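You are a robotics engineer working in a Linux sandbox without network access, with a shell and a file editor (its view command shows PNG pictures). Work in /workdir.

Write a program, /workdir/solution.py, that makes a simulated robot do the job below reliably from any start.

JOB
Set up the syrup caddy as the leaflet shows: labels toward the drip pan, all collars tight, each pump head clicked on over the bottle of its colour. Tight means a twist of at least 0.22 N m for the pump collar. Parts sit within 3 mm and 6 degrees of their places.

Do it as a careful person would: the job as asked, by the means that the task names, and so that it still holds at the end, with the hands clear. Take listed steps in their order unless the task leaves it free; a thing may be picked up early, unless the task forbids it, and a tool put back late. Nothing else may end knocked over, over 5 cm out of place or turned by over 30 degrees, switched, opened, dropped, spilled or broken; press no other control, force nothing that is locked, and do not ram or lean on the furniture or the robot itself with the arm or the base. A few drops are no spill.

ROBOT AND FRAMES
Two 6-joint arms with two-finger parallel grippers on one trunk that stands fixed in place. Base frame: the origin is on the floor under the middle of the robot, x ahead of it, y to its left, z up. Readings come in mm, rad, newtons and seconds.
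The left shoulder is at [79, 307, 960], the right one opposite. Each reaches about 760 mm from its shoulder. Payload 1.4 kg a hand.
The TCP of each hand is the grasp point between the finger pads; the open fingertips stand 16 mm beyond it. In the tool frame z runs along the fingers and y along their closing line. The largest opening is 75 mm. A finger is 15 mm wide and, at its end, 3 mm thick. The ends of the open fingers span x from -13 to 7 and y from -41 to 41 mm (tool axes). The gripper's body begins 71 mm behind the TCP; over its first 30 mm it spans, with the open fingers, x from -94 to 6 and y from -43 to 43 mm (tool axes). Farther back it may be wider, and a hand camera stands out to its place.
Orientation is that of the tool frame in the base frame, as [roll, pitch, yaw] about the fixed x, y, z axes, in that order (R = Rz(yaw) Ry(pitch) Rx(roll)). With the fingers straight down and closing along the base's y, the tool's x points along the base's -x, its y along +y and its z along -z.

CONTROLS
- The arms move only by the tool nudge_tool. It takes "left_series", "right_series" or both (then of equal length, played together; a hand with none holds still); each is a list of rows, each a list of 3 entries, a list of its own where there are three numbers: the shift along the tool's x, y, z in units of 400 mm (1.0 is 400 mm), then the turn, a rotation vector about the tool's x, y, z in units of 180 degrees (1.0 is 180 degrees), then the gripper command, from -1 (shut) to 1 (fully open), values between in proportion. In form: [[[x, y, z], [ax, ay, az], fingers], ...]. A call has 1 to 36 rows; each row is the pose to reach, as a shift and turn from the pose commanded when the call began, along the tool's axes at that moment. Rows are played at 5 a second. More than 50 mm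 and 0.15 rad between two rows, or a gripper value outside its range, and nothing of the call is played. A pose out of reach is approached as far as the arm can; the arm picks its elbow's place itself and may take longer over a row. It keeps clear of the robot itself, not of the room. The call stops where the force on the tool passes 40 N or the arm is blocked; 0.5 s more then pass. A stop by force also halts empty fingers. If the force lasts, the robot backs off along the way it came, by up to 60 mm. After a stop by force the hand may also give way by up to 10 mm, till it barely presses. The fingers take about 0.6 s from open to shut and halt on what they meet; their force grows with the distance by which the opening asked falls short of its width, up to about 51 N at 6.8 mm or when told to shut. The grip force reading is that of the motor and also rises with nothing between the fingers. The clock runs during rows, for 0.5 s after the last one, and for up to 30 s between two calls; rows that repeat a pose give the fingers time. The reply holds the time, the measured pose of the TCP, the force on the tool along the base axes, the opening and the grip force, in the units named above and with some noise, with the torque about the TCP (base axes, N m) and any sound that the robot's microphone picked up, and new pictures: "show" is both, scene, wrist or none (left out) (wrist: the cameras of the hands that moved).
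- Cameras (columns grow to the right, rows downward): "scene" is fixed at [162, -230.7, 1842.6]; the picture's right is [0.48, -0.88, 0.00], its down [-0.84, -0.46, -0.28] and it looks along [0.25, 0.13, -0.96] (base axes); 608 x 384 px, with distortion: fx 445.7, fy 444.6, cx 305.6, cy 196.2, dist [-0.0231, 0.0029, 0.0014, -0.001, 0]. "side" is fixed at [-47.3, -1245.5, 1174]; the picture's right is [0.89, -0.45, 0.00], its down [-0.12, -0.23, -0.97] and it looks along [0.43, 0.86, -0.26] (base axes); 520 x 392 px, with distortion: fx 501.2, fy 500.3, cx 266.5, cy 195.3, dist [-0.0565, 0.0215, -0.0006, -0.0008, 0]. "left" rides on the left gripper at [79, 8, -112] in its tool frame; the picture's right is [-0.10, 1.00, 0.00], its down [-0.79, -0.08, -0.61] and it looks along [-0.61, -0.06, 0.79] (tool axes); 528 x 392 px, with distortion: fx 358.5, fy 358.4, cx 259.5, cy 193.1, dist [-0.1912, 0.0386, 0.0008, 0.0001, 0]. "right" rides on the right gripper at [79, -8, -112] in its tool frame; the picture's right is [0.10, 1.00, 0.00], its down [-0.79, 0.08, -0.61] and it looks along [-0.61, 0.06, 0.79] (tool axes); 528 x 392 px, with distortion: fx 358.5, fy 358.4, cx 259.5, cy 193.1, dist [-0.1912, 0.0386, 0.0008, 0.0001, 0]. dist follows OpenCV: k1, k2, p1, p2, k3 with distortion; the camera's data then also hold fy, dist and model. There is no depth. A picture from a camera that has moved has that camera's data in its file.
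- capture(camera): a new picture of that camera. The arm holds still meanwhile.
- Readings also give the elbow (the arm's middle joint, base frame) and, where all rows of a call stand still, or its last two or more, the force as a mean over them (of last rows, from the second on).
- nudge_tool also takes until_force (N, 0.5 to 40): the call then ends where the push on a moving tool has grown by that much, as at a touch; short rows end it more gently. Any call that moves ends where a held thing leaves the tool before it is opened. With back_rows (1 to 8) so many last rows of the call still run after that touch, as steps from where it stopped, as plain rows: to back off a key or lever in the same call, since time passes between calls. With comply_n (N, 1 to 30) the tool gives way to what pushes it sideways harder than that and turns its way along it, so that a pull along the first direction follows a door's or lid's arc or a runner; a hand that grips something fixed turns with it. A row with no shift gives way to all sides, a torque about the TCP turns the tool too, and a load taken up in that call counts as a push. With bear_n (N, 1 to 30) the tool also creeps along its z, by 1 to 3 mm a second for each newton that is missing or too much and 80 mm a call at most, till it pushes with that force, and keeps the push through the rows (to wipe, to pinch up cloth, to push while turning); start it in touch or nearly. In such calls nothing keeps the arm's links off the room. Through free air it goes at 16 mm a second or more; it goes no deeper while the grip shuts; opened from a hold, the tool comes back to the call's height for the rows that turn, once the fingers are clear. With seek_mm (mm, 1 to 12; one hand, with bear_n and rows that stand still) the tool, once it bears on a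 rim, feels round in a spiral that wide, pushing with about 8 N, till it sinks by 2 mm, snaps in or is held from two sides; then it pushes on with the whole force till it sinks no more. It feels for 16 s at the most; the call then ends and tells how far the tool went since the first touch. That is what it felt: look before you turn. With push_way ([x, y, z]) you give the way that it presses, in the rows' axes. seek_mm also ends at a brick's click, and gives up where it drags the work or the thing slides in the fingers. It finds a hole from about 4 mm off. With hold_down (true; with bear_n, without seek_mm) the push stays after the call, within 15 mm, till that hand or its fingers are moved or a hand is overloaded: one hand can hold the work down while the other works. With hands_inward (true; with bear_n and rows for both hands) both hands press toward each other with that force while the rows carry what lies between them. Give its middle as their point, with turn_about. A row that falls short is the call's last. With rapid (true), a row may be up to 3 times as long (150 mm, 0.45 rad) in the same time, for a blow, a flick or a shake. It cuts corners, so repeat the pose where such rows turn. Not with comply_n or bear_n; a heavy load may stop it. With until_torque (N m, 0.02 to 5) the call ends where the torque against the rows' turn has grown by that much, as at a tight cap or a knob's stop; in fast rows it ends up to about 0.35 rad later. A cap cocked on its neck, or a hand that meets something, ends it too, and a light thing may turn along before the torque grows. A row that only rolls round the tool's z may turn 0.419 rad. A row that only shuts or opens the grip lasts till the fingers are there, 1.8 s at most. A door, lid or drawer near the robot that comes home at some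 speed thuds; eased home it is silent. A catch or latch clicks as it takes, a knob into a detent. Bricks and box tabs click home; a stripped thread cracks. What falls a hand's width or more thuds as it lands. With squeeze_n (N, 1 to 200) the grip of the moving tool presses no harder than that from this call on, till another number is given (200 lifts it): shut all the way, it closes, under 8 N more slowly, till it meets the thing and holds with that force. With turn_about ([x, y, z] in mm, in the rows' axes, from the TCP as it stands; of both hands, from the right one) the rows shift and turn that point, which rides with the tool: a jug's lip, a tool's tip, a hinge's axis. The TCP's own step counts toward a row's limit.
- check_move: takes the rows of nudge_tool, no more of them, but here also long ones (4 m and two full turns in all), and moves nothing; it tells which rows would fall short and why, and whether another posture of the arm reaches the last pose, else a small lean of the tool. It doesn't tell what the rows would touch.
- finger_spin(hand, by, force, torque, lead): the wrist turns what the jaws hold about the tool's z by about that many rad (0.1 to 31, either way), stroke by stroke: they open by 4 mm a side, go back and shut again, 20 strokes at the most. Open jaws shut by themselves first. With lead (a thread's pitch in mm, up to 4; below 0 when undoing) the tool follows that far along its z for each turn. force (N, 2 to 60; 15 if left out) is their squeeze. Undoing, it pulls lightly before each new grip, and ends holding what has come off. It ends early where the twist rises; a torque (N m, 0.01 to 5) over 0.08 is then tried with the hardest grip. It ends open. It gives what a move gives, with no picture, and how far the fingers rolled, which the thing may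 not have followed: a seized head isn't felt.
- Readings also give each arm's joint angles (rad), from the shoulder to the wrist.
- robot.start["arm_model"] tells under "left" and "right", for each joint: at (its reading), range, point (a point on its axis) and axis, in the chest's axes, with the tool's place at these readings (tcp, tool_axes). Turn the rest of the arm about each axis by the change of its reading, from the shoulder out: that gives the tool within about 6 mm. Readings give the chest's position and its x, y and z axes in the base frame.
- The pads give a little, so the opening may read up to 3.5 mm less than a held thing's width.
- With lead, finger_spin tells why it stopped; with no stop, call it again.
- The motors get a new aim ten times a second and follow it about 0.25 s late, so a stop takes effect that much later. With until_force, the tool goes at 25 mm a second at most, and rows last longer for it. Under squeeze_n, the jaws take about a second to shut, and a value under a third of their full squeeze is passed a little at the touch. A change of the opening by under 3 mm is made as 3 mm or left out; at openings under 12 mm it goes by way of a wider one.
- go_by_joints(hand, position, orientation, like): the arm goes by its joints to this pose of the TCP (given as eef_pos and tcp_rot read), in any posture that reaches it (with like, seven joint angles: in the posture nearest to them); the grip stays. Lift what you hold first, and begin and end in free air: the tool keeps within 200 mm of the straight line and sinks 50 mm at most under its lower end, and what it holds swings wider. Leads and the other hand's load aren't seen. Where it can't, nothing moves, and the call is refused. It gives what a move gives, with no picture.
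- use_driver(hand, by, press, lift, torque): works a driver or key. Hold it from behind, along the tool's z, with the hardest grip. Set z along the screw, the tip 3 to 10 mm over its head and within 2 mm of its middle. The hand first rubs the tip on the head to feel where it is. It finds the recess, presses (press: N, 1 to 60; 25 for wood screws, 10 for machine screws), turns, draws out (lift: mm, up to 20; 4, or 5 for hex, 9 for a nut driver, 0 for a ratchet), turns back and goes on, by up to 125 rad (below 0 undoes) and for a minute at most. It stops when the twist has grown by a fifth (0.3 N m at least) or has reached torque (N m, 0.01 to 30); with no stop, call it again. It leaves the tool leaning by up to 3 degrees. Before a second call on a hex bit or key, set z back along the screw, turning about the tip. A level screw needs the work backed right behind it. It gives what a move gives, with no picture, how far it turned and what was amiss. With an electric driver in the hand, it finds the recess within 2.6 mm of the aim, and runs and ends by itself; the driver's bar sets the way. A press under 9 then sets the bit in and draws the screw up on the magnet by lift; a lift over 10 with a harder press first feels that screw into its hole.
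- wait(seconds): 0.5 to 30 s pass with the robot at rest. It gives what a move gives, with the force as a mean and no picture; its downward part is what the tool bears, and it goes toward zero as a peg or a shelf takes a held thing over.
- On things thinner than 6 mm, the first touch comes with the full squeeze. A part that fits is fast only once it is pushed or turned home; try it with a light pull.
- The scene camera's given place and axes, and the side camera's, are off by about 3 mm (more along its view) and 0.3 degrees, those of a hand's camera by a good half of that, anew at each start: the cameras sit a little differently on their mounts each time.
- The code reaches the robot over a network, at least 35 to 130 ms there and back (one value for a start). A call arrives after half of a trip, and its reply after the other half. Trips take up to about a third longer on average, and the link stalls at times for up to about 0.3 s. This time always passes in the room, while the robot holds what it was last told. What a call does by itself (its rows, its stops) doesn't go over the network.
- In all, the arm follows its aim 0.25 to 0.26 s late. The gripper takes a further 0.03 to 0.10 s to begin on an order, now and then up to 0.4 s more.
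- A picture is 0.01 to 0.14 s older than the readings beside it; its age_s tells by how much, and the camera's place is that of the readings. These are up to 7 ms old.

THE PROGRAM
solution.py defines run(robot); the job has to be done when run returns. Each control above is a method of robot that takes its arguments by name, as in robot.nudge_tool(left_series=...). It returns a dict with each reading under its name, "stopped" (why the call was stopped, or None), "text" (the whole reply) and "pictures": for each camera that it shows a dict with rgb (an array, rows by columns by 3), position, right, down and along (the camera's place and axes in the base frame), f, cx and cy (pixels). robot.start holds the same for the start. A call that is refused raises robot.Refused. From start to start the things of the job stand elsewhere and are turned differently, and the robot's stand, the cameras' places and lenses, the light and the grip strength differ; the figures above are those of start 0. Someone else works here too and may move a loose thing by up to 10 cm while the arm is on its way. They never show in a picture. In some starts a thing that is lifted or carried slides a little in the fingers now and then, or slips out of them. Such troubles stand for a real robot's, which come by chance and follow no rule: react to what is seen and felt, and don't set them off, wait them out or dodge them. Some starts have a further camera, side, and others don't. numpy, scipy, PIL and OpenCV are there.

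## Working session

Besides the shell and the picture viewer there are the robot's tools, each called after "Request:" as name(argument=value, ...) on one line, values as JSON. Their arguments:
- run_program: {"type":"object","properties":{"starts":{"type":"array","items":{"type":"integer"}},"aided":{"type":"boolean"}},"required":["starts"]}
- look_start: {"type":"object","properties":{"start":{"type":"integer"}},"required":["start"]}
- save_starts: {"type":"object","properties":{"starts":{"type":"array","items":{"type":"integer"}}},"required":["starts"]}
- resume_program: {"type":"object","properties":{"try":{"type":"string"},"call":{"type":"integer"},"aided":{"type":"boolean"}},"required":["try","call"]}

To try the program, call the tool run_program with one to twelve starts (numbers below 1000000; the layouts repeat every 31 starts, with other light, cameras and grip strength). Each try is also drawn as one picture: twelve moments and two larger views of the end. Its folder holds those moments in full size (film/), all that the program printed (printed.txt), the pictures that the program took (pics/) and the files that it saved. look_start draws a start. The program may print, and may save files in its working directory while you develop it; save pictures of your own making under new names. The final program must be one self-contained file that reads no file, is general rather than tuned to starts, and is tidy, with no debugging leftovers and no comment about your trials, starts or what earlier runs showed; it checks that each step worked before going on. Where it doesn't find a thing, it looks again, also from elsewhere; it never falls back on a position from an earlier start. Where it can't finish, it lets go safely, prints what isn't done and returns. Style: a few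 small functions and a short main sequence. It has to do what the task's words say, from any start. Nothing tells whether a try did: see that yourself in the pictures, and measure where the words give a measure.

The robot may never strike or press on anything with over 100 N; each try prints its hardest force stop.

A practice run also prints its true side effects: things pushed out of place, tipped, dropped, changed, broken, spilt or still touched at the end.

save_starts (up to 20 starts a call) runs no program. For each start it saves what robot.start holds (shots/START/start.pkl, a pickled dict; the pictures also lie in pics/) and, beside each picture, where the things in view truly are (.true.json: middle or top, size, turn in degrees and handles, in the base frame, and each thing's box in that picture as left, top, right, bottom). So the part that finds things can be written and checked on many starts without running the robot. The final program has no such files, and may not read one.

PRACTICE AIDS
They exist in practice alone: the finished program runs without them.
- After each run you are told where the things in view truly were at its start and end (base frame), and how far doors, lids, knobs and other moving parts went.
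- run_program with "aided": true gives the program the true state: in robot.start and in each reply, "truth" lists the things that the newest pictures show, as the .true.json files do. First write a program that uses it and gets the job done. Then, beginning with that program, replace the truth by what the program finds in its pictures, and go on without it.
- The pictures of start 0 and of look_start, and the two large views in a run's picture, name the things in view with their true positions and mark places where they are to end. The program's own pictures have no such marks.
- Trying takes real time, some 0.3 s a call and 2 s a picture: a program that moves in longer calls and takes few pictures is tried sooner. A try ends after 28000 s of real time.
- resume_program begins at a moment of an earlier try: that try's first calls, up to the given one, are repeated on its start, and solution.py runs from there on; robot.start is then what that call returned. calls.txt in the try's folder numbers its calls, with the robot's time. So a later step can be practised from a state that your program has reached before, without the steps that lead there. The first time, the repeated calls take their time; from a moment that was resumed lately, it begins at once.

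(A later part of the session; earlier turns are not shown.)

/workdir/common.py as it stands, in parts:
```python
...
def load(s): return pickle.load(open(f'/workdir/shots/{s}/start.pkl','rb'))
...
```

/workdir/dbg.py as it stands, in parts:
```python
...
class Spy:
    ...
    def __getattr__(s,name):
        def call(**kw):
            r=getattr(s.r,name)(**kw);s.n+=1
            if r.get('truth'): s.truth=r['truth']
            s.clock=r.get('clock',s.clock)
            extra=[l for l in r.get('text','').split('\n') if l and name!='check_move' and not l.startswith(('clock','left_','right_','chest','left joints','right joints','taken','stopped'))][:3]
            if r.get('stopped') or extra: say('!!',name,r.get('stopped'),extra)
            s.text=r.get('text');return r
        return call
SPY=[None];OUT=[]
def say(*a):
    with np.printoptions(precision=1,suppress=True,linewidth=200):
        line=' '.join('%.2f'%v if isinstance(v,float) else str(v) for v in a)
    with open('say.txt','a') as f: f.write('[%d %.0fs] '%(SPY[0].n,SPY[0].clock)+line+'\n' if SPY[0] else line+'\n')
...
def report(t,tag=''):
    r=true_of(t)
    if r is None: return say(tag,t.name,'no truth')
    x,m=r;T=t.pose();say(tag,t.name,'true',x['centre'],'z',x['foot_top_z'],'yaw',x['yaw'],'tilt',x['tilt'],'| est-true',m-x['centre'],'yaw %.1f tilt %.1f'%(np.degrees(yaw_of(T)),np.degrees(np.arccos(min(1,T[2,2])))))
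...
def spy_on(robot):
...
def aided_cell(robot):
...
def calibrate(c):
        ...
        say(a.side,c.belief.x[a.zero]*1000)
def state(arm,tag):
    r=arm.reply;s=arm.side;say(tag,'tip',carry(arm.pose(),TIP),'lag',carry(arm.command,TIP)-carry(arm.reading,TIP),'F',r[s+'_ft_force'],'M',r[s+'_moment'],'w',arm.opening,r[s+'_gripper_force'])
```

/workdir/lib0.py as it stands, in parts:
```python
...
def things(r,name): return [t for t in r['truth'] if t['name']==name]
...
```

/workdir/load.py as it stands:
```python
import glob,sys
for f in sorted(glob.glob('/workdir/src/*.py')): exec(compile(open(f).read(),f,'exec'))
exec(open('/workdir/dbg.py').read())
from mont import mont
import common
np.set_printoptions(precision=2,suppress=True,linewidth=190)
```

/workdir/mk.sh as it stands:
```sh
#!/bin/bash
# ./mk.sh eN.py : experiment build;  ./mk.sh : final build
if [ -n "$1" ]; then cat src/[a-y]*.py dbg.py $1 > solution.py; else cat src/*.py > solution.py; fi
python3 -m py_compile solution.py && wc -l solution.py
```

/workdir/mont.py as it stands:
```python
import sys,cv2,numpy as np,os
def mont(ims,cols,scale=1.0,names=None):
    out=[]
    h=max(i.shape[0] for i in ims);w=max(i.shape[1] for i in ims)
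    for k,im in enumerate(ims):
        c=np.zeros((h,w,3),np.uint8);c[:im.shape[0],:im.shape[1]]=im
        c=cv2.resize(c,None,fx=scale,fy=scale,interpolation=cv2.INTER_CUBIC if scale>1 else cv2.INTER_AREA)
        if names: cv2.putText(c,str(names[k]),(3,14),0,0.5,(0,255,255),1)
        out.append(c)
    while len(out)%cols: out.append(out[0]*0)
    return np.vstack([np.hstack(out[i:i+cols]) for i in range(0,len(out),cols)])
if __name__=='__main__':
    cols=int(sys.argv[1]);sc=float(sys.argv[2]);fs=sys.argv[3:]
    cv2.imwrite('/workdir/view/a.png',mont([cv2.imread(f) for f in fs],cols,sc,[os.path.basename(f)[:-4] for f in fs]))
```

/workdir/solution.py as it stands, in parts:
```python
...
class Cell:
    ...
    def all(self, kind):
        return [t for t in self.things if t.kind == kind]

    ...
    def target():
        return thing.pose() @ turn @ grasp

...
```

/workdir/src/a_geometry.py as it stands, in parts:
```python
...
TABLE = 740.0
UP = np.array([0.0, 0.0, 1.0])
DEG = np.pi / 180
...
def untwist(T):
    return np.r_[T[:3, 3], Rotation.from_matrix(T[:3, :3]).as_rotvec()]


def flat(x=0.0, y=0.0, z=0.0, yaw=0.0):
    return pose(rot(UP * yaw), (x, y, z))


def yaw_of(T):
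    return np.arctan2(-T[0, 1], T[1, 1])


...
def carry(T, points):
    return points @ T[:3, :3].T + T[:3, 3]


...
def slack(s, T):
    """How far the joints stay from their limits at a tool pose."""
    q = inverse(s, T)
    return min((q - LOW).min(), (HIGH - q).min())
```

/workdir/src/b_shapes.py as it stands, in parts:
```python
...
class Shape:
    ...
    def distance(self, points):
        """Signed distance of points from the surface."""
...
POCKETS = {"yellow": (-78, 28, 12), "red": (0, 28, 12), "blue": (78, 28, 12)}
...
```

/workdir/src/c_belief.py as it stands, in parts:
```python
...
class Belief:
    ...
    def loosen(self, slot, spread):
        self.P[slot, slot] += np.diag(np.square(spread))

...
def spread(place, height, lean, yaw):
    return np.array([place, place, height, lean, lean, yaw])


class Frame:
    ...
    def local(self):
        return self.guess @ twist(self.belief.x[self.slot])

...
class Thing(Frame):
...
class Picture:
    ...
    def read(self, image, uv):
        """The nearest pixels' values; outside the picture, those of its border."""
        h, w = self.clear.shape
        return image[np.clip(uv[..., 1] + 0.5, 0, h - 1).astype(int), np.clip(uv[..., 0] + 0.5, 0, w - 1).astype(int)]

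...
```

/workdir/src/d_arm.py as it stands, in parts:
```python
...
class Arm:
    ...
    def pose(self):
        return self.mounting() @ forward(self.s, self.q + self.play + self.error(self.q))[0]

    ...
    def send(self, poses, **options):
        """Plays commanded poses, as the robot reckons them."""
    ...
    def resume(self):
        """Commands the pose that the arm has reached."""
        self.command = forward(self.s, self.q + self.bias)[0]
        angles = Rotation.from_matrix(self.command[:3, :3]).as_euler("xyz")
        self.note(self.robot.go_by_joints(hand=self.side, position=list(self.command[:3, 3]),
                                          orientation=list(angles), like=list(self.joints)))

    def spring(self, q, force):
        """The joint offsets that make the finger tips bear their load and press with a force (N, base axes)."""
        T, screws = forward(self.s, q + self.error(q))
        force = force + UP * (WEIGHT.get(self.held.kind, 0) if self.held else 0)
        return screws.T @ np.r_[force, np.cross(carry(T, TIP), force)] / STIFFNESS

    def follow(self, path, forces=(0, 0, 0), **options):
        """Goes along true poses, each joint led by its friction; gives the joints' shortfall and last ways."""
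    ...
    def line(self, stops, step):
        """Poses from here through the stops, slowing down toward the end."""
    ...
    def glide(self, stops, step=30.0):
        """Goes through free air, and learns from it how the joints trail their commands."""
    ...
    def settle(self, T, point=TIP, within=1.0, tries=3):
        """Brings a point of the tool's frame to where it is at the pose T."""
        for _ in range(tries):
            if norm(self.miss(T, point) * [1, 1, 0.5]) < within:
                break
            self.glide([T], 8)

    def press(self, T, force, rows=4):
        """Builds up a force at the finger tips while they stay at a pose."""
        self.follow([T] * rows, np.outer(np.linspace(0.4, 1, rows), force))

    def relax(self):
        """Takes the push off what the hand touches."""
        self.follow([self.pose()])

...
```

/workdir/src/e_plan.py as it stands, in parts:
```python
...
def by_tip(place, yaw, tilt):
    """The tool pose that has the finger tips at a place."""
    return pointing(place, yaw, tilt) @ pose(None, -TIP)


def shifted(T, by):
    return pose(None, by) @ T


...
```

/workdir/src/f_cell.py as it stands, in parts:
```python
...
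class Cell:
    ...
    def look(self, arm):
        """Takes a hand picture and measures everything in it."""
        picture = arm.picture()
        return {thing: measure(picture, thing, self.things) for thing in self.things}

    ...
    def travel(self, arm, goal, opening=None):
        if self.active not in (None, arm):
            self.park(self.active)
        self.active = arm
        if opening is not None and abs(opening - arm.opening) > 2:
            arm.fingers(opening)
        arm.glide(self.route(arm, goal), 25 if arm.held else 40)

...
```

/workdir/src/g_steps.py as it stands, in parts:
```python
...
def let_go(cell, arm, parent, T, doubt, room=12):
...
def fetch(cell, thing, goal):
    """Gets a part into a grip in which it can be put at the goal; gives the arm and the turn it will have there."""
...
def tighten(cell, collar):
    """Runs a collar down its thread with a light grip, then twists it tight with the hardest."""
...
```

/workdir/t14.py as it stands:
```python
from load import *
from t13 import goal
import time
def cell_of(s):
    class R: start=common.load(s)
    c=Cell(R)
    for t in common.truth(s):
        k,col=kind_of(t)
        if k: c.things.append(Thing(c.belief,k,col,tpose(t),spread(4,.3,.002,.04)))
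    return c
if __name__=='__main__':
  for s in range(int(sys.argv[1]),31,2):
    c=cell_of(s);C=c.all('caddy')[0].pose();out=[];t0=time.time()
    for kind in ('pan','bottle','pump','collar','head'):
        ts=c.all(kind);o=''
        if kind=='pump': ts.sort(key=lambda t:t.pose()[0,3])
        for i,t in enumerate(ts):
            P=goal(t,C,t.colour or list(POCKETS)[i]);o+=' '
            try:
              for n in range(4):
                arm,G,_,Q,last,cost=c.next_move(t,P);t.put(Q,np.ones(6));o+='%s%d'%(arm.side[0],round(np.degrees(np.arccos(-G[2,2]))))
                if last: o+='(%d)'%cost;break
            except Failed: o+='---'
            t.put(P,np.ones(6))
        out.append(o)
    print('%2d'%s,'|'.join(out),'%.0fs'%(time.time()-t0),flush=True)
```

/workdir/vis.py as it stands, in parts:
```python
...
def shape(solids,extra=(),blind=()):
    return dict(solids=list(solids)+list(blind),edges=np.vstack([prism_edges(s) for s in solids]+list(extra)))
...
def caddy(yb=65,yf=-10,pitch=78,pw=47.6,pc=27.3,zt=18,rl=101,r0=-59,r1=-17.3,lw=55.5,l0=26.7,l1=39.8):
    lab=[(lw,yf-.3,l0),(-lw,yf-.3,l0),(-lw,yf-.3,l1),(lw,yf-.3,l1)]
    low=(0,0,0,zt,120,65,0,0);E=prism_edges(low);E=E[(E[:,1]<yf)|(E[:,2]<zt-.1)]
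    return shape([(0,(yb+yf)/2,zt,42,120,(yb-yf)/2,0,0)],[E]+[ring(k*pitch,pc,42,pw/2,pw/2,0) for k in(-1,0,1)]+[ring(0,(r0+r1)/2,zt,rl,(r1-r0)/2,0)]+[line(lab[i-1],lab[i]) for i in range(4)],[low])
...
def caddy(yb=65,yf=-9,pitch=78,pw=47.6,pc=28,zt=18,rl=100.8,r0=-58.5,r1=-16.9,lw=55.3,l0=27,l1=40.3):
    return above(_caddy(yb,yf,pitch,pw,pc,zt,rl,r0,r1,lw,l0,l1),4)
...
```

```bash
cd /workdir && python3 - <<'E'
s=open('dbg.py').read()
s=s.replace("def state(arm,tag):\n    r=arm.reply;","def state(arm,tag):\n    r=SPY[0].reply;")
s=s.replace("            s.text=r.get('text');return r","            if 'left_eef_pos' in r: s.reply=r\n            s.text=r.get('text');return r")
s=s.replace("'taken','stopped'))][:3]","'taken','stopped','stops so far'))][:3]")
open('dbg.py','w').write(s)
E
cat > e12.py <<'E'

def tr(robot,arm,*things):
    robot.capture(camera=arm.side)
    for t in things: report(t)
def rel(seat,thing): return untwist(inv(seat)@thing.pose())*[1,1,1,57,57,57]
def peck(c,arm,seat,off,look=True):
    h=arm.held;P=h.local()[:3,3];target=lambda z:seat()@flat(*off,z)@inv(h.local())
    arm.glide([target(10)],8);c.look(arm);arm.settle(target(10),P,1,2);a=rel(seat(),h)
    arm.glide([target(4)],2.5);b=rel(seat(),h);arm.settle(target(4),P,.7,2);b2=rel(seat(),h)
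    arm.follow(arm.line([target(-3)],1.5));d=rel(seat(),h);arm.press(target(-4),-6*UP);e=rel(seat(),h)
    if look: c.look(arm)
    say('peck',off,'10:',a[:3],'4:',b[:3],b2[:3],'down',d[:3],'6N',e[:3],'seen',rel(seat(),h));state(arm,'   ')
    return e[2]<-3.5
def run(robot):
    robot=spy_on(robot);c=aided_cell(robot);caddy=c.all('caddy')[0];calibrate(c)
    try: tighten(c,max(c.all('collar'),key=lambda t:t.pose()[2,3]));report(max(c.all('collar'),key=lambda t:t.pose()[2,3]))
    except Failed as x: say('XX',repr(x))
    for colour,mode in (('red','spring'),('blue','seek'),('yellow','bear')):
      try:
        b=[t for t in c.all('bottle') if t.colour==colour][0];h=[t for t in c.all('head') if t.colour==colour][0];p=min(c.all('pump'),key=lambda t:norm(t.pose()[:2,3]-b.pose()[:2,3]))
        seat=lambda:flat(*carry(p.pose(),UP*134),yaw_of(caddy.pose()))
        arm,turn=fetch(c,h,lambda:seat()@flat(z=-8))
        c.travel(arm,seat()@flat(z=22)@inv(h.local()));c.look(arm)
        def lift(): arm.relax();arm.glide([shifted(arm.pose(),UP*14)],4);c.belief.loosen(b.slot,spread(.3,0,.008,0));c.belief.loosen(p.slot,spread(.7,0,.008,0))
        if mode=='spring':
            for off in ((2.5,0),(-2.5,0),(0,2.5),(0,-2.5),(1.5,0),(-1.5,0),(0,1.5),(0,-1.5)): peck(c,arm,seat,off);lift()
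        ok=False
        if mode=='seek':
            ok=peck(c,arm,seat,(3,1))
            if not ok:
                arm.relax();arm.heard=''
                try: arm.send([arm.command]*4,bear_n=10,seek_mm=6,push_way=list(arm.command[:3,:3].T@-UP))
                except Stopped as x: say('X',x)
                say(robot.text);arm.resume();c.look(arm);say('seek',rel(seat(),h));ok=rel(seat(),h)[2]<-3.5
                if not ok: lift()
        for off in ((0,0),(0,0),(1.2,0),(-1.2,0),(0,1.2),(0,-1.2)):
            if ok: break
            ok=peck(c,arm,seat,off,False)
            if not ok: lift()
        if not ok: say('no entry');continue
        T=arm.pose();arm.heard=''
        for f in (8,11,14,17,20,23,26,30,34):
            try:
                if mode!='bear': arm.press(T,-f*UP)
                else: arm.send([arm.command]*12,bear_n=min(f,30),push_way=list(arm.command[:3,:3].T@-UP))
            except Stopped as x: say('X',f,x);break
            say(f,rel(seat(),h),arm.heard);state(arm,'   ')
            if 'click' in arm.heard: break
        if mode=='bear': arm.resume()
        arm.relax();c.look(arm);say('relaxed',rel(seat(),h))
        if mode=='spring':
            T=arm.pose();arm.press(T,4*UP);say('pull',rel(seat(),h));c.look(arm);report(b);arm.press(T,-3*UP)
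        let_go(c,arm,None,h.pose(),spread(.7,2,.01,.03));report(h);report(b);report(p)
      except (Failed,TypeError) as x: say('XX',repr(x))
E
./mk.sh e12.py
```

```text
1114 solution.py
```

Request:
resume_program(try="012_start28", call=395, aided=true)

```text
start 28: the program ran to its end; ended at 1296 s after 333 calls; force stops 0; side effects: none; picture: runs/017_start28/film.png
truly, at the start (base frame, mm): syrup caddy middle [452.0, -165.0, 761.0], turned -101.0 degrees; yellow syrup bottle middle [260.0, 124.0, 803.0], turned 38.0 degrees; syrup pump middle [330.0, -351.0, 819.0], turned -94.0 degrees; red syrup bottle middle [485.0, 303.0, 803.0], turned 131.0 degrees; syrup pump middle [390.0, -356.0, 819.0], turned -94.0 degrees; blue syrup bottle middle [493.0, 60.0, 803.0], turned -4.0 degrees; syrup pump middle [449.0, -360.0, 819.0], turned -94.0 degrees; steel drip pan middle [294.0, -121.0, 749.0], turned 92.0 degrees; pump collar middle [221.0, 222.0, 748.0], turned 0.0 degrees; yellow pump head middle [388.0, 135.0, 752.0], turned -104.0 degrees; pump collar middle [377.0, 37.0, 748.0], turned 34.0 degrees; red pump head middle [216.0, -49.0, 752.0], turned 165.0 degrees; pump collar middle [498.0, 129.0, 748.0], turned 16.0 degrees; blue pump head middle [294.0, 277.0, 752.0], turned -84.0 degrees; white welcome box right lid wing middle [294.0, 462.0, 741.0], turned to 0.0 degrees (shut 90.0, open 0.0); pump rack middle [390.0, -356.0, 796.0], turned -4.0 degrees
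truly, at the end (base frame, mm): syrup caddy middle [452.0, -165.0, 761.0], turned -101.0 degrees; yellow syrup bottle middle [495.0, -92.0, 815.0], turned -101.0 degrees; syrup pump middle [496.0, -92.0, 845.0], turned -69.0 degrees; red syrup bottle middle [479.0, -170.0, 815.0], turned -101.0 degrees; syrup pump middle [478.0, -170.0, 845.0], turned -76.0 degrees; blue syrup bottle middle [466.0, -246.0, 815.0], turned -101.0 degrees; syrup pump middle [465.0, -245.0, 845.0], turned -89.0 degrees; steel drip pan middle [415.0, -155.0, 765.0], turned 79.0 degrees; pump collar middle [221.0, 222.0, 748.0], turned 0.0 degrees; yellow pump head middle [481.0, -90.0, 912.0], turned -101.0 degrees; pump collar middle [479.0, -170.0, 876.0], turned -7.0 degrees; red pump head middle [464.0, -167.0, 912.0], turned -101.0 degrees; pump collar middle [498.0, 129.0, 748.0], turned 16.0 degrees; blue pump head middle [451.0, -243.0, 913.0], turned -101.0 degrees; syrup caddy leaflet middle [654.0, -225.0, 873.0], turned -90.0 degrees; white welcome box right lid wing middle [294.0, 462.0, 741.0], turned to 0.0 degrees (shut 90.0, open 0.0)
truly, parts that move: white welcome box right lid wing turns from 90 (shut) to 0 (open) degrees: 0 at the start, 0 to 0 on the way, 0 at the end; white welcome box right back ear turns from 90 (shut) to 0 (open) degrees: 0 at the start, 0 to 0 on the way, 0 at the end; white welcome box lid flap turns from 90 (shut) to 0 (open) degrees: 0 at the start, 0 to 0 on the way, 0 at the end
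```

```bash
cd /workdir && grep -v "^\(left\|right\|chest\|clock\)" runs/017_start28/say.txt | grep -v "look q" | cut -c1-250
```

```text
[15 726s] left [ 21.5   0.5  -3.1 -44.4  24.9 -49.1]
[22 742s] right [ 4.3 -0.6 -1.8 -2.8 21.2 37.9]
[22 742s] strokes right [ 15. 120. -80.]
[53 859s] !! nudge_tool stopped in row 15 (right hand): the torque grew by the amount asked; the commanded pose is now the measured one []
[58 867s]   twist 114.00 [0.0, -0.06, 0.15]
[59 868s]   twist 108.00 [0.03, -0.06, 0.22]
[60 869s]   twist 102.00 [-0.04, 0.0, 0.38]
[61 870s]   twist 96.00 [-0.1, 0.19, 0.46]
[65 875s]  collar true [479.0, -170.0, 876.0] z [868.0, 884.0] yaw -8.00 tilt 0 | est-true [ 1.1 -0.5  0.6] yaw 5.3 tilt 0.4
[65 875s] move red head left False tilt 45.00 yaws [-136.    0.] [380.  40. 740.]
[82 911s] move red head right True tilt 15.00 yaws [59. 19.] [ 480. -170.  904.]
[103 946s] peck (2.5, 0) 10: [2.8 0.3 9.3] 4: [ 2.7 -0.4  3.4] [ 2.7 -0.4  3.4] down [ 1.5 -0.1 -1. ] 6N [ 1.6 -0.2 -6.4] seen [ 0.6 -0.  -6.   0.1  0.3  0.1]
[103 946s]     tip [ 478.2 -170.8  915.4] lag [ -8.9  -6.7 -22.5] F [0.1, 1.2, 6.8] M [-0.01, 0.0, -0.01] w 25.80 53.00
[115 961s] peck (-2.5, 0) 10: [-1.7 -1.7  7.1] 4: [-1.7 -1.2  5.3] [-2.1 -0.6  5.5] down [-2.5  0.1 -2.8] 6N [-2.7  1.  -4.8] seen [-1.9  1.9 -4.5  0.6  0.1 -0.2]
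[115 961s]     tip [ 474.3 -168.   916.4] lag [-5.5  0.1 -7.9] F [0.1, -1.0, 2.6] M [-0.04, -0.01, 0.05] w 25.80 53.10
[126 975s] peck (0, 2.5) 10: [-0.9  1.9  9.2] 4: [0.  1.4 2.1] [0.4 2.8 4.3] down [-0.3  2.8 -2. ] 6N [ 0.2  4.4 -5.4] seen [ 0.3  4.7 -4.7  0.5 -0.  -0.2]
[126 975s]     tip [ 476.5 -170.2  916.2] lag [-5.  -1.1 -3.2] F [1.4, 0.2, 1.9] M [0.02, 0.01, -0.04] w 25.80 52.80
[138 989s] peck (0, -2.5) 10: [-0.2 -1.9 10.2] 4: [-0.4 -1.2  5.4] [ 0.4 -2.5  2.8] down [-0.8 -0.4  0.2] 6N [-1.5  1.  -4. ] seen [-1.5  1.2 -3.7  0.8  0.3 -0. ]
[138 989s]     tip [ 468.3 -168.   917.1] lag [-10.3   0.6 -15.6] F [0.6, -0.2, 2.5] M [0.0, -0.01, -0.01] w 25.80 53.00
[150 1003s] peck (1.5, 0) 10: [ 1.3  0.7 11.2] 4: [ 2.2 -0.7 -0. ] [ 1.9 -1.   2.8] down [ 1.5 -0.2 -0. ] 6N [ 1.2  0.8 -3.8] seen [ 0.7  0.9 -3.6  0.2  0.1  0.3]
[150 1003s]     tip [ 468.7 -169.1  917.3] lag [-6.5 -0.9 -9.1] F [0.8, -1.1, 2.6] M [-0.05, -0.05, -0.03] w 25.80 52.40
[160 1015s] peck (-1.5, 0) 10: [-2.1 -0.3  9.9] 4: [-2.1  0.4  6.7] [-1.8 -0.2  3.3] down [-1.9  0.1 -2.1] 6N [-1.4  2.1 -4.8] seen [-0.6  2.9 -4.   0.7  0.  -0.2]
[160 1015s]     tip [ 470.8 -168.1  916.9] lag [ -7.5  -2.9 -15.9] F [-0.1, -0.2, 2.1] M [0.01, -0.01, -0.02] w 25.80 52.90
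[172 1029s] peck (0, 1.5) 10: [-0.2  0.5  9.1] 4: [0.8 1.5 6.3] [0.1 0.6 3.9] down [-1.1  2.7 -2.9] 6N [ 0.4  2.5 -4.2] seen [ 1.1  3.4 -3.7  0.2 -0.1 -0.1]
[172 1029s]     tip [ 471.9 -168.7  917.2] lag [ -9.5  -2.6 -16.8] F [-0.9, 0.0, 2.8] M [0.04, -0.01, 0.01] w 25.80 52.70
[183 1043s] peck (0, -1.5) 10: [-0.4 -1.9  9. ] 4: [ 0.1 -1.5  5.5] [ 0.5 -1.5  4.6] down [-0.5 -0.4 -1.6] 6N [ 0.4  1.7 -4.6] seen [ 0.3  2.2 -3.9  0.9 -0.2 -0.1]
[183 1043s]     tip [ 470.7 -167.6  917.1] lag [ -7.4   0.8 -12.6] F [1.0, -0.8, 2.5] M [0.04, -0.02, -0.01] w 25.80 52.90
[192 1055s] peck (0, 0) 10: [-1.   1.2 10.1] 4: [ 0.2 -0.3  3.9] [ 0.2 -0.3  3.9] down [-0.9  1.  -1.9] 6N [ 1.   2.7 -4.5] seen [ 1.   2.7 -4.5  0.5 -0.  -0.2]
[192 1055s]     tip [ 469.4 -167.3  916.4] lag [-12.3  -2.  -17.2] F [1.5, 0.8, 6.7] M [0.01, 0.0, -0.02] w 25.80 52.70
[193 1057s] 8 [ 0.8  3.  -5.1  0.6  0.  -0.2] 
[193 1057s]     tip [ 469.8 -167.2  915.8] lag [-10.6  -2.1 -14.9] F [1.8, 0.0, 5.4] M [0.05, -0.01, -0.03] w 25.80 52.90
[194 1059s] 11 [ 1.1  3.  -5.4  0.5 -0.1 -0.2] 
[194 1059s]     tip [ 469.8 -167.5  915.5] lag [-16.4  -4.1 -27. ] F [1.2, -0.4, 7.0] M [-0.01, -0.05, -0.02] w 25.80 53.40
[195 1060s] 14 [ 1.1  2.4 -5.3  0.3 -0.1 -0.2] 
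[195 1060s]     tip [ 469.2 -167.3  915.5] lag [-19.6  -2.8 -21.9] F [2.0, -0.2, 7.0] M [-0.01, -0.1, -0.04] w 25.80 52.50
[196 1062s] 17 [ 0.4  8.1 -7.3  1.6 -0.1 -0.4] 
[196 1062s]     tip [ 474.7 -167.6  913.5] lag [-30.2  -7.1 -32.6] F [4.1, -0.1, 11.4] M [0.01, -0.05, 0.01] w 25.80 53.20
[197 1064s] 20 [ 1.2  5.5 -8.3  1.1 -0.1 -0.2] 
[197 1064s]     tip [ 472.1 -168.1  912.5] lag [-33.3  -5.4 -35.8] F [2.1, 0.4, 11.0] M [0.0, -0.08, -0.02] w 25.80 52.70
[198 1065s] 23 [ 1.6  4.4 -8.7  0.8 -0.1 -0.3] 
[198 1065s]     tip [ 471.  -168.2  912.2] lag [-39.6  -4.5 -45.9] F [1.5, -0.7, 14.2] M [-0.02, -0.13, 0.01] w 25.80 52.50
[199 1067s] 26 [ 1.6  4.2 -9.3  0.7 -0.2 -0.2] 
[199 1067s]     tip [ 470.8 -168.2  911.6] lag [-44.6  -6.  -49.9] F [1.8, -0.4, 15.3] M [0.01, -0.14, -0.03] w 25.80 53.00
[200 1069s] 30 [  1.6   4.2 -11.    0.6  -0.2  -0.2] 
[200 1069s]     tip [ 470.8 -168.2  909.9] lag [-52.7  -8.2 -57.9] F [1.7, -1.1, 18.9] M [0.05, -0.15, -0.01] w 25.80 52.90
[201 1070s] !! nudge_tool None ['heard: snap']
[201 1070s] 34 [  2.3   3.  -16.5  -0.2  -0.6  -0.3] heard: snap
[201 1070s]     tip [ 469.6 -168.5  904.5] lag [-59.7 -10.7 -62. ] F [2.8, -2.2, 19.6] M [0.06, -0.18, 0.02] w 25.80 52.90
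[203 1072s] relaxed [  1.5   9.2 -11.1   1.2  -0.2  -0.5]
[204 1074s] pull [ 0.9 10.4 -7.3  1.5  0.  -0.5]
[205 1074s]  red bottle true [480.0, -169.0, 818.0] z [754.0, 881.0] yaw -101.00 tilt 1 | est-true [-0.5 -0.3 -3.8] yaw -100.7 tilt 2.0
[210 1081s]  red head true [464.0, -167.0, 912.0] z [900.0, 925.0] yaw -101.00 tilt 1 | est-true [-0.5  0.2  0.6] yaw -101.6 tilt 1.1
[210 1081s]  red bottle true [479.0, -170.0, 815.0] z [752.0, 878.0] yaw -101.00 tilt 0 | est-true [ 0.1  1.2 -0.8] yaw -100.7 tilt 2.0
[210 1081s]  pump true [478.0, -170.0, 845.0] z [778.0, 912.0] yaw -76.00 tilt 0 | est-true [-6.5  3.1 -0.6] yaw -74.0 tilt 2.9
[210 1081s] move blue head left False tilt 10.00 yaws [-24. -30.] [380.  40. 740.]
[228 1110s] move blue head right True tilt 15.00 yaws [30. 19.] [ 466. -246.  904.]
[252 1148s] peck (3, 1) 10: [3.4 2.3 9.6] 4: [1.5 1.5 3.8] [1.4 4.5 4.2] down [2.6 2.6 0. ] 6N [ 2.6  2.1 -1.2] seen [ 2.3  2.4 -0.6  0.5  0.3 -0.2]
[252 1148s]     tip [ 467.3 -248.8  920.6] lag [-12.1  -1.5 -25.1] F [-0.8, -1.0, 9.0] M [0.07, 0.02, 0.02] w 25.80 53.30
[254 1167s] !! nudge_tool None ['the right tool went since the first touch: [4.0, 2.9, 0.8]']
[254 1167s] clock: 1167.2
the right tool went since the first touch: [4.0, 2.9, 0.8]
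[256 1168s] seek [-0.1  5.6  0.9  4.1  0.6 -0.7]
[266 1182s] peck (0, 0) 10: [-0.4  0.2 10.7] 4: [-0.1 -1.1  5.2] [-0.2  0.6  4. ] down [-0.6  1.1 -1.7] 6N [-0.2  0.5 -4.7] seen [-0.2  0.5 -4.7  0.1 -0.   0. ]
[266 1182s]     tip [ 465.4 -245.3  916.5] lag [ -9.7  -1.4 -16.5] F [-0.8, 0.1, 3.8] M [-0.02, -0.04, -0.02] w 25.80 52.70
[267 1183s] 8 [-0.  -0.1 -6.5 -0.1 -0.1  0. ] 
[267 1183s]     tip [ 464.9 -245.3  914.7] lag [-12.4  -2.2 -18.5] F [0.7, -0.6, 4.8] M [0.0, -0.01, -0.04] w 25.80 53.20
[268 1185s] 11 [ 0.3 -1.  -6.5 -0.3 -0.2  0. ] 
[268 1185s]     tip [ 463.9 -245.5  914.6] lag [-16.   -2.2 -18.6] F [0.1, -1.5, 4.4] M [0.0, -0.06, 0.02] w 25.80 52.70
[269 1187s] 14 [ 0.4 -1.1 -7.9 -0.4 -0.2  0. ] 
[269 1187s]     tip [ 463.9 -245.5  913.2] lag [-17.3  -2.5 -25.1] F [-0.9, -0.2, 7.3] M [0.03, -0.07, 0.03] w 25.80 53.10
[270 1188s] 17 [ 0.4 -1.4 -8.4 -0.5 -0.2  0. ] 
[270 1188s]     tip [ 463.6 -245.5  912.7] lag [-27.   -3.4 -32. ] F [0.0, -0.4, 10.2] M [0.02, -0.07, 0.01] w 25.80 53.30
[271 1190s] 20 [ 0.2 -1.8 -9.9 -0.7 -0.2  0.1] 
[271 1190s]     tip [ 463.3 -245.2  911.2] lag [-32.7  -3.7 -37.9] F [1.2, 0.0, 12.8] M [0.01, -0.07, 0.03] w 25.80 53.50
[272 1192s] 23 [  0.9  -2.3 -10.6  -0.9  -0.4   0. ] 
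[272 1192s]     tip [ 462.7 -245.8  910.5] lag [-37.8  -6.6 -44.4] F [-0.2, 0.3, 14.3] M [0.01, -0.08, -0.02] w 25.80 53.40
[273 1194s] !! nudge_tool None ['heard: snap']
[273 1194s] 26 [  0.3  -2.4 -14.8  -1.1  -0.3   0.1] heard: snap
[273 1194s]     tip [ 462.7 -245.2  906.3] lag [-40.5  -4.7 -47.7] F [2.3, -0.4, 19.1] M [-0.02, -0.15, -0.02] w 25.80 52.50
[274 1195s] 30 [  1.4  -5.3 -16.6  -1.7  -0.5  -0. ] heard: snap
[274 1195s]     tip [ 459.8 -245.7  904.5] lag [-49.6  -9.5 -54.1] F [1.3, 0.5, 19.8] M [0.09, -0.19, -0.02] w 25.80 53.00
[275 1197s] 34 [  1.6  -5.8 -18.7  -2.   -0.6   0. ] heard: snap
[275 1197s]     tip [ 459.3 -245.8  902.4] lag [-58.1  -9.7 -60.4] F [-0.1, 0.1, 23.3] M [-0.03, -0.26, -0.04] w 25.80 53.10
[277 1198s] relaxed [ -0.   -0.2 -12.4  -0.7  -0.2   0. ]
[281 1203s]  blue head true [451.0, -243.0, 913.0] z [900.0, 925.0] yaw -101.00 tilt 1 | est-true [-1.1  0.3 -0.2] yaw -100.8 tilt 0.6
[281 1203s]  blue bottle true [466.0, -246.0, 815.0] z [752.0, 878.0] yaw -101.00 tilt 0 | est-true [ 0.2 -0.1 -0.8] yaw -100.2 tilt 1.0
[281 1203s]  pump true [465.0, -245.0, 845.0] z [778.0, 912.0] yaw -89.00 tilt 0 | est-true [ 0.3 -0.6  0.1] yaw -86.9 tilt 0.9
[281 1203s] move yellow head left False tilt 15.00 yaws [-44. -30.] [380.  40. 740.]
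[299 1232s] move yellow head right True tilt 15.00 yaws [30. 19.] [496. -92. 904.]
[317 1262s] peck (0, 0) 10: [ 1.3 -1.   7.7] 4: [-0.4  0.1  4.4] [-0.4  0.1  4.4] down [-0.6  0.8 -1.4] 6N [ 0.2 -0.8 -7.4] seen [ 0.2 -0.8 -7.4 -0.1 -0.1  0. ]
[317 1262s]     tip [495.2 -91.8 916.1] lag [-10.8  -6.6 -25.6] F [2.7, 1.5, 7.7] M [-0.02, -0.01, -0.02] w 25.80 53.40
[318 1265s] 8 [ 0.1 -0.6 -8.2 -0.2 -0.1  0. ] 
[318 1265s]     tip [495.5 -91.8 915.4] lag [-11.3  -6.5 -25. ] F [1.8, 0.3, 10.4] M [-0.03, -0.03, -0.02] w 25.80 52.90
[319 1268s] 11 [-0.  -0.3 -9.4  0.2  0.2  0. ] 
[319 1268s]     tip [495.7 -91.7 914.1] lag [-11.4  -6.8 -24.3] F [1.3, -0.2, 11.6] M [-0.04, -0.04, -0.01] w 25.80 53.30
[320 1271s] 14 [ -0.1  -0.6 -10.6   0.5   0.5   0.1] 
[320 1271s]     tip [495.4 -91.7 913. ] lag [-11.2  -6.6 -23.1] F [3.0, 0.5, 13.1] M [-0.07, 0.0, 0.01] w 25.80 52.90
[321 1274s] 17 [ -0.4  -0.1 -11.6   0.9   0.8   0.1] 
[321 1274s]     tip [495.8 -91.5 911.9] lag [-11.6  -6.9 -22.1] F [1.0, 0.6, 16.5] M [-0.03, 0.0, 0.01] w 25.80 53.50
[322 1277s] !! nudge_tool None ['heard: snap']
[322 1277s] 20 [ -0.6   0.3 -16.1   1.1   0.9   0.1] heard: snap
[322 1277s]     tip [496.2 -91.4 907.4] lag [-12.   -7.  -17.6] F [0.5, 0.0, 19.7] M [-0.09, 0.08, 0.0] w 25.80 52.90
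[323 1280s] 23 [ -0.7   0.6 -16.8   1.6   1.3   0. ] heard: snap
[323 1280s]     tip [496.3 -91.4 906.8] lag [-12.1  -7.1 -16.9] F [-1.9, -0.1, 22.6] M [-0.14, 0.16, -0.05] w 25.80 52.90
[324 1283s] 26 [ -0.6   0.4 -18.3   2.    1.6   0. ] heard: snap
[324 1283s]     tip [496.  -91.6 905.2] lag [-11.8  -6.8 -15.4] F [-3.6, -0.4, 25.1] M [-0.16, 0.16, -0.01] w 25.80 53.30
[325 1286s] 30 [ -0.3   0.  -23.4   2.1   1.6   0. ] heard: snap
[325 1286s]     tip [495.6 -91.8 900.1] lag [-11.4  -6.8 -10.3] F [-4.5, -2.2, 28.6] M [-0.18, 0.15, 0.0] w 25.80 53.00
[326 1289s] 34 [ -0.8   0.7 -23.9   2.2   1.7   0. ] heard: snap
[326 1289s]     tip [496.3 -91.5 899.6] lag [-12.   -7.2  -9. ] F [-5.0, -2.1, 30.4] M [-0.16, 0.09, 0.0] w 25.80 53.10
[329 1291s] relaxed [ -0.6   1.4 -12.    3.    2.2   0. ]
[333 1296s]  yellow head true [481.0, -90.0, 912.0] z [900.0, 925.0] yaw -101.00 tilt 1 | est-true [ 1.1  0.7 -0.4] yaw -102.6 tilt 3.6
[333 1296s]  yellow bottle true [495.0, -92.0, 815.0] z [752.0, 878.0] yaw -101.00 tilt 0 | est-true [ 0.5 -0.6 -0.9] yaw -101.4 tilt 0.1
[333 1296s]  pump true [496.0, -92.0, 845.0] z [778.0, 912.0] yaw -69.00 tilt 0 | est-true [ 0.  -0.4  0.2] yaw -71.7 tilt 0.2
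```

```bash
cd /workdir
cat > t25.py <<'E'
from load import *
# reach: max radial for a tilt at a tip height, slack>=.2
for z in (760,850,945,1005):
    out=[]
    for tilt in (0,10,15,20,25,30,40,50):
        row=[]
        for roll in (0,30,60,90):
            rs=[r for r in range(200,760,5) if slack(-1,by_tip((60+r*np.cos(.4),-300+r*np.sin(.4),z),.4-roll*DEG,tilt*DEG))>.2]
            row.append('%d-%d'%(min(rs),max(rs)) if rs else '-')
        print(z,tilt,row)
E
python3 t25.py
```

```text
760 0 ['200-475', '200-480', '200-495', '200-520']
760 10 ['200-520', '200-520', '200-520', '200-520']
760 15 ['200-540', '200-540', '200-530', '200-520']
760 20 ['200-565', '200-560', '200-540', '200-520']
760 25 ['215-590', '205-580', '200-550', '200-515']
760 30 ['240-610', '225-600', '200-560', '205-515']
760 40 ['285-655', '260-635', '200-580', '365-505']
760 50 ['325-690', '295-670', '200-595', '-']
850 0 ['200-445', '200-450', '200-465', '200-490']
850 10 ['200-500', '200-500', '200-500', '200-490']
850 15 ['200-525', '200-520', '200-510', '200-485']
850 20 ['200-545', '200-540', '200-525', '200-485']
850 25 ['200-570', '200-560', '200-535', '200-480']
850 30 ['200-595', '200-580', '200-545', '205-475']
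850 40 ['225-640', '200-620', '200-565', '365-450']
850 50 ['290-680', '240-660', '200-585', '-']
945 0 ['200-335', '200-340', '200-355', '200-375']
945 10 ['200-440', '200-430', '200-410', '200-370']
945 15 ['200-480', '200-470', '200-435', '200-365']
945 20 ['200-505', '200-500', '200-460', '200-355']
945 25 ['200-530', '200-520', '200-480', '225-335']
945 30 ['200-555', '200-545', '200-500', '-']
945 40 ['200-605', '200-585', '200-530', '-']
945 50 ['200-655', '200-630', '200-550', '-']
1005 0 ['-', '-', '-', '-']
1005 10 ['225-310', '-', '-', '-']
1005 15 ['200-400', '200-375', '-', '-']
1005 20 ['200-455', '200-435', '275-315', '-']
1005 25 ['200-495', '200-475', '240-375', '-']
1005 30 ['200-520', '200-505', '230-415', '-']
1005 40 ['200-575', '200-555', '230-475', '-']
1005 50 ['200-625', '200-600', '245-520', '-']
```

```bash
cd /workdir && cat > t26.py <<'E'
from load import *
from t14 import cell_of
def rim(shape,T):
    P=shape.edges[::12,:3].copy();P=carry(T,P);P[:,2]=TABLE+10;return P
for s in range(31):
    c=cell_of(s);C=c.all('caddy')[0];T=C.pose();out=[]
    if not c.all('rack'):
        ps=np.array([p.pose()[:3,3] for p in c.all('pump')]);d=ps[ps[:,0].argmax()]-ps[ps[:,0].argmin()]
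        c.things.append(Thing(c.belief,'rack',None,flat(*ps[:,:2].mean(0),TABLE,np.arctan2(d[1],d[0])),np.ones(6)))
    oth=[t for t in c.things if t.kind not in('caddy','pump')];R={t:rim(t.shape,t.pose()) for t in oth}
    front=min(t.pose()[0,3] for t in c.things)
    for panfree in (0,1):
      best=[]
      for dx in range(0,-241,-15):
        for dy in range(-200,201,20):
            G=shifted(T,(dx,dy,0))
            if G[0,3]<front+30: continue
            rad=max(min(np.hypot(p[0]-60,p[1]-y) for y in(-300,300)) for p in carry(G,np.array(list(POCKETS.values()),float)))
            if rad>505: continue
            path=[shifted(T,np.array((dx,dy,0))*k) for k in np.linspace(0,1,8)]
            hit=[]
            for t in oth:
                if panfree and t.kind=='pan': continue
                g=[C.shape.distance(carry(inv(P),R[t])).min() for P in path]
                if min(g)<min(25,g[0]-3): hit.append(t.kind)
            if 'rack' in hit: continue
            best.append((max(rad-465,0)*3+np.hypot(dx,dy)*.15+50*len(hit),dx,dy,int(rad),hit))
      out.append(min(best)[1:] if best else None)
    print(s,T[:2,3],out,flush=True)
E
python3 t26.py
```

```text
0 [ 529. -218.] [(-45, -40, 470, ['collar']), (-45, -40, 470, ['collar'])]
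1 [ 574. -161.] [(-75, 20, 455, ['pan']), (-75, 20, 455, [])]
2 [ 544. -139.] [(-120, 0, 456, ['pan', 'collar']), (-120, 0, 456, ['collar'])]
3 [531. -17.] [(-120, -20, 464, ['pan', 'collar']), (-120, -20, 464, ['collar'])]
4 [ 499. -119.] [(-60, -40, 471, ['pan']), (-60, -40, 471, [])]
5 [556. -90.] [(-150, -20, 467, ['pan', 'collar']), (-150, -20, 467, ['collar'])]
6 [ 514. -160.] [(-90, 20, 458, ['pan']), (-90, 20, 458, [])]
7 [545. -38.] [(-135, 0, 461, ['pan', 'collar', 'collar']), (-135, 0, 461, ['collar', 'collar'])]
8 [ 500. -273.] [(-15, -20, 465, []), (-30, 0, 455, [])]
9 [ 452. -131.] [(-15, -40, 463, []), (-30, -20, 458, [])]
10 [539.  25.] [(-150, -40, 455, ['pan']), (-150, -40, 455, [])]
11 [617. -65.] [(-195, -40, 475, ['pan', 'head']), (-195, -40, 475, ['head'])]
12 [546. -84.] [(-120, -40, 464, ['pan', 'head', 'collar']), (-120, -40, 464, ['head', 'collar'])]
13 [ 539. -152.] [(-75, 0, 460, ['pan']), (-75, 0, 460, [])]
14 [ 588. -128.] [(-150, 0, 463, ['pan', 'collar']), (-150, 0, 463, ['collar'])]
15 [ 596. -144.] [(-135, -40, 456, ['pan']), (-135, -40, 456, [])]
16 [ 547. -265.] [(-60, 20, 465, ['pan']), (-60, 20, 465, [])]
17 [ 518. -167.] [(-90, 0, 452, ['pan']), (-90, 0, 452, [])]
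18 [ 555. -110.] [(-150, 0, 460, ['pan', 'head']), (-150, 0, 460, ['head'])]
19 [ 543. -116.] [(-90, -40, 480, ['pan']), (-90, -40, 480, [])]
20 [623. -13.] [(-225, -40, 460, ['bottle', 'pan']), (-225, -40, 460, ['bottle'])]
21 [555. -87.] [(-90, -40, 459, ['pan']), (-90, -40, 459, [])]
22 [561. -66.] [(-165, 20, 454, ['pan', 'head']), (-165, 20, 454, ['head'])]
23 [ 549. -180.] [(-120, 0, 454, ['pan']), (-120, 0, 454, [])]
24 [ 482. -229.] [(-15, 0, 464, []), (-15, 0, 464, [])]
25 [ 609. -210.] [(-150, 0, 459, ['pan']), (-150, 0, 459, [])]
26 [560.  64.] [(-150, 0, 459, ['collar', 'head', 'collar']), (-150, 0, 459, ['collar', 'head', 'collar'])]
27 [481. -83.] [(-60, -40, 465, ['pan']), (-60, -40, 465, [])]
28 [ 452. -165.] [(-30, 0, 453, []), (-30, 0, 453, [])]
29 [544. -73.] [(-75, 20, 464, ['pan']), (-75, 20, 464, [])]
30 [ 474. -371.] [(-15, 0, 464, []), (-15, 0, 464, [])]
```

```bash
cd /workdir && python3 -c "
from load import *
ims=[common.load(s)['pictures']['scene']['rgb'][...,::-1] for s in (1,3,5,8,11,14,20,26,30)]
cv2.imwrite('view/a.png',mont(ims,3,1,(1,3,5,8,11,14,20,26,30)))"
```

```text
(no output)
```

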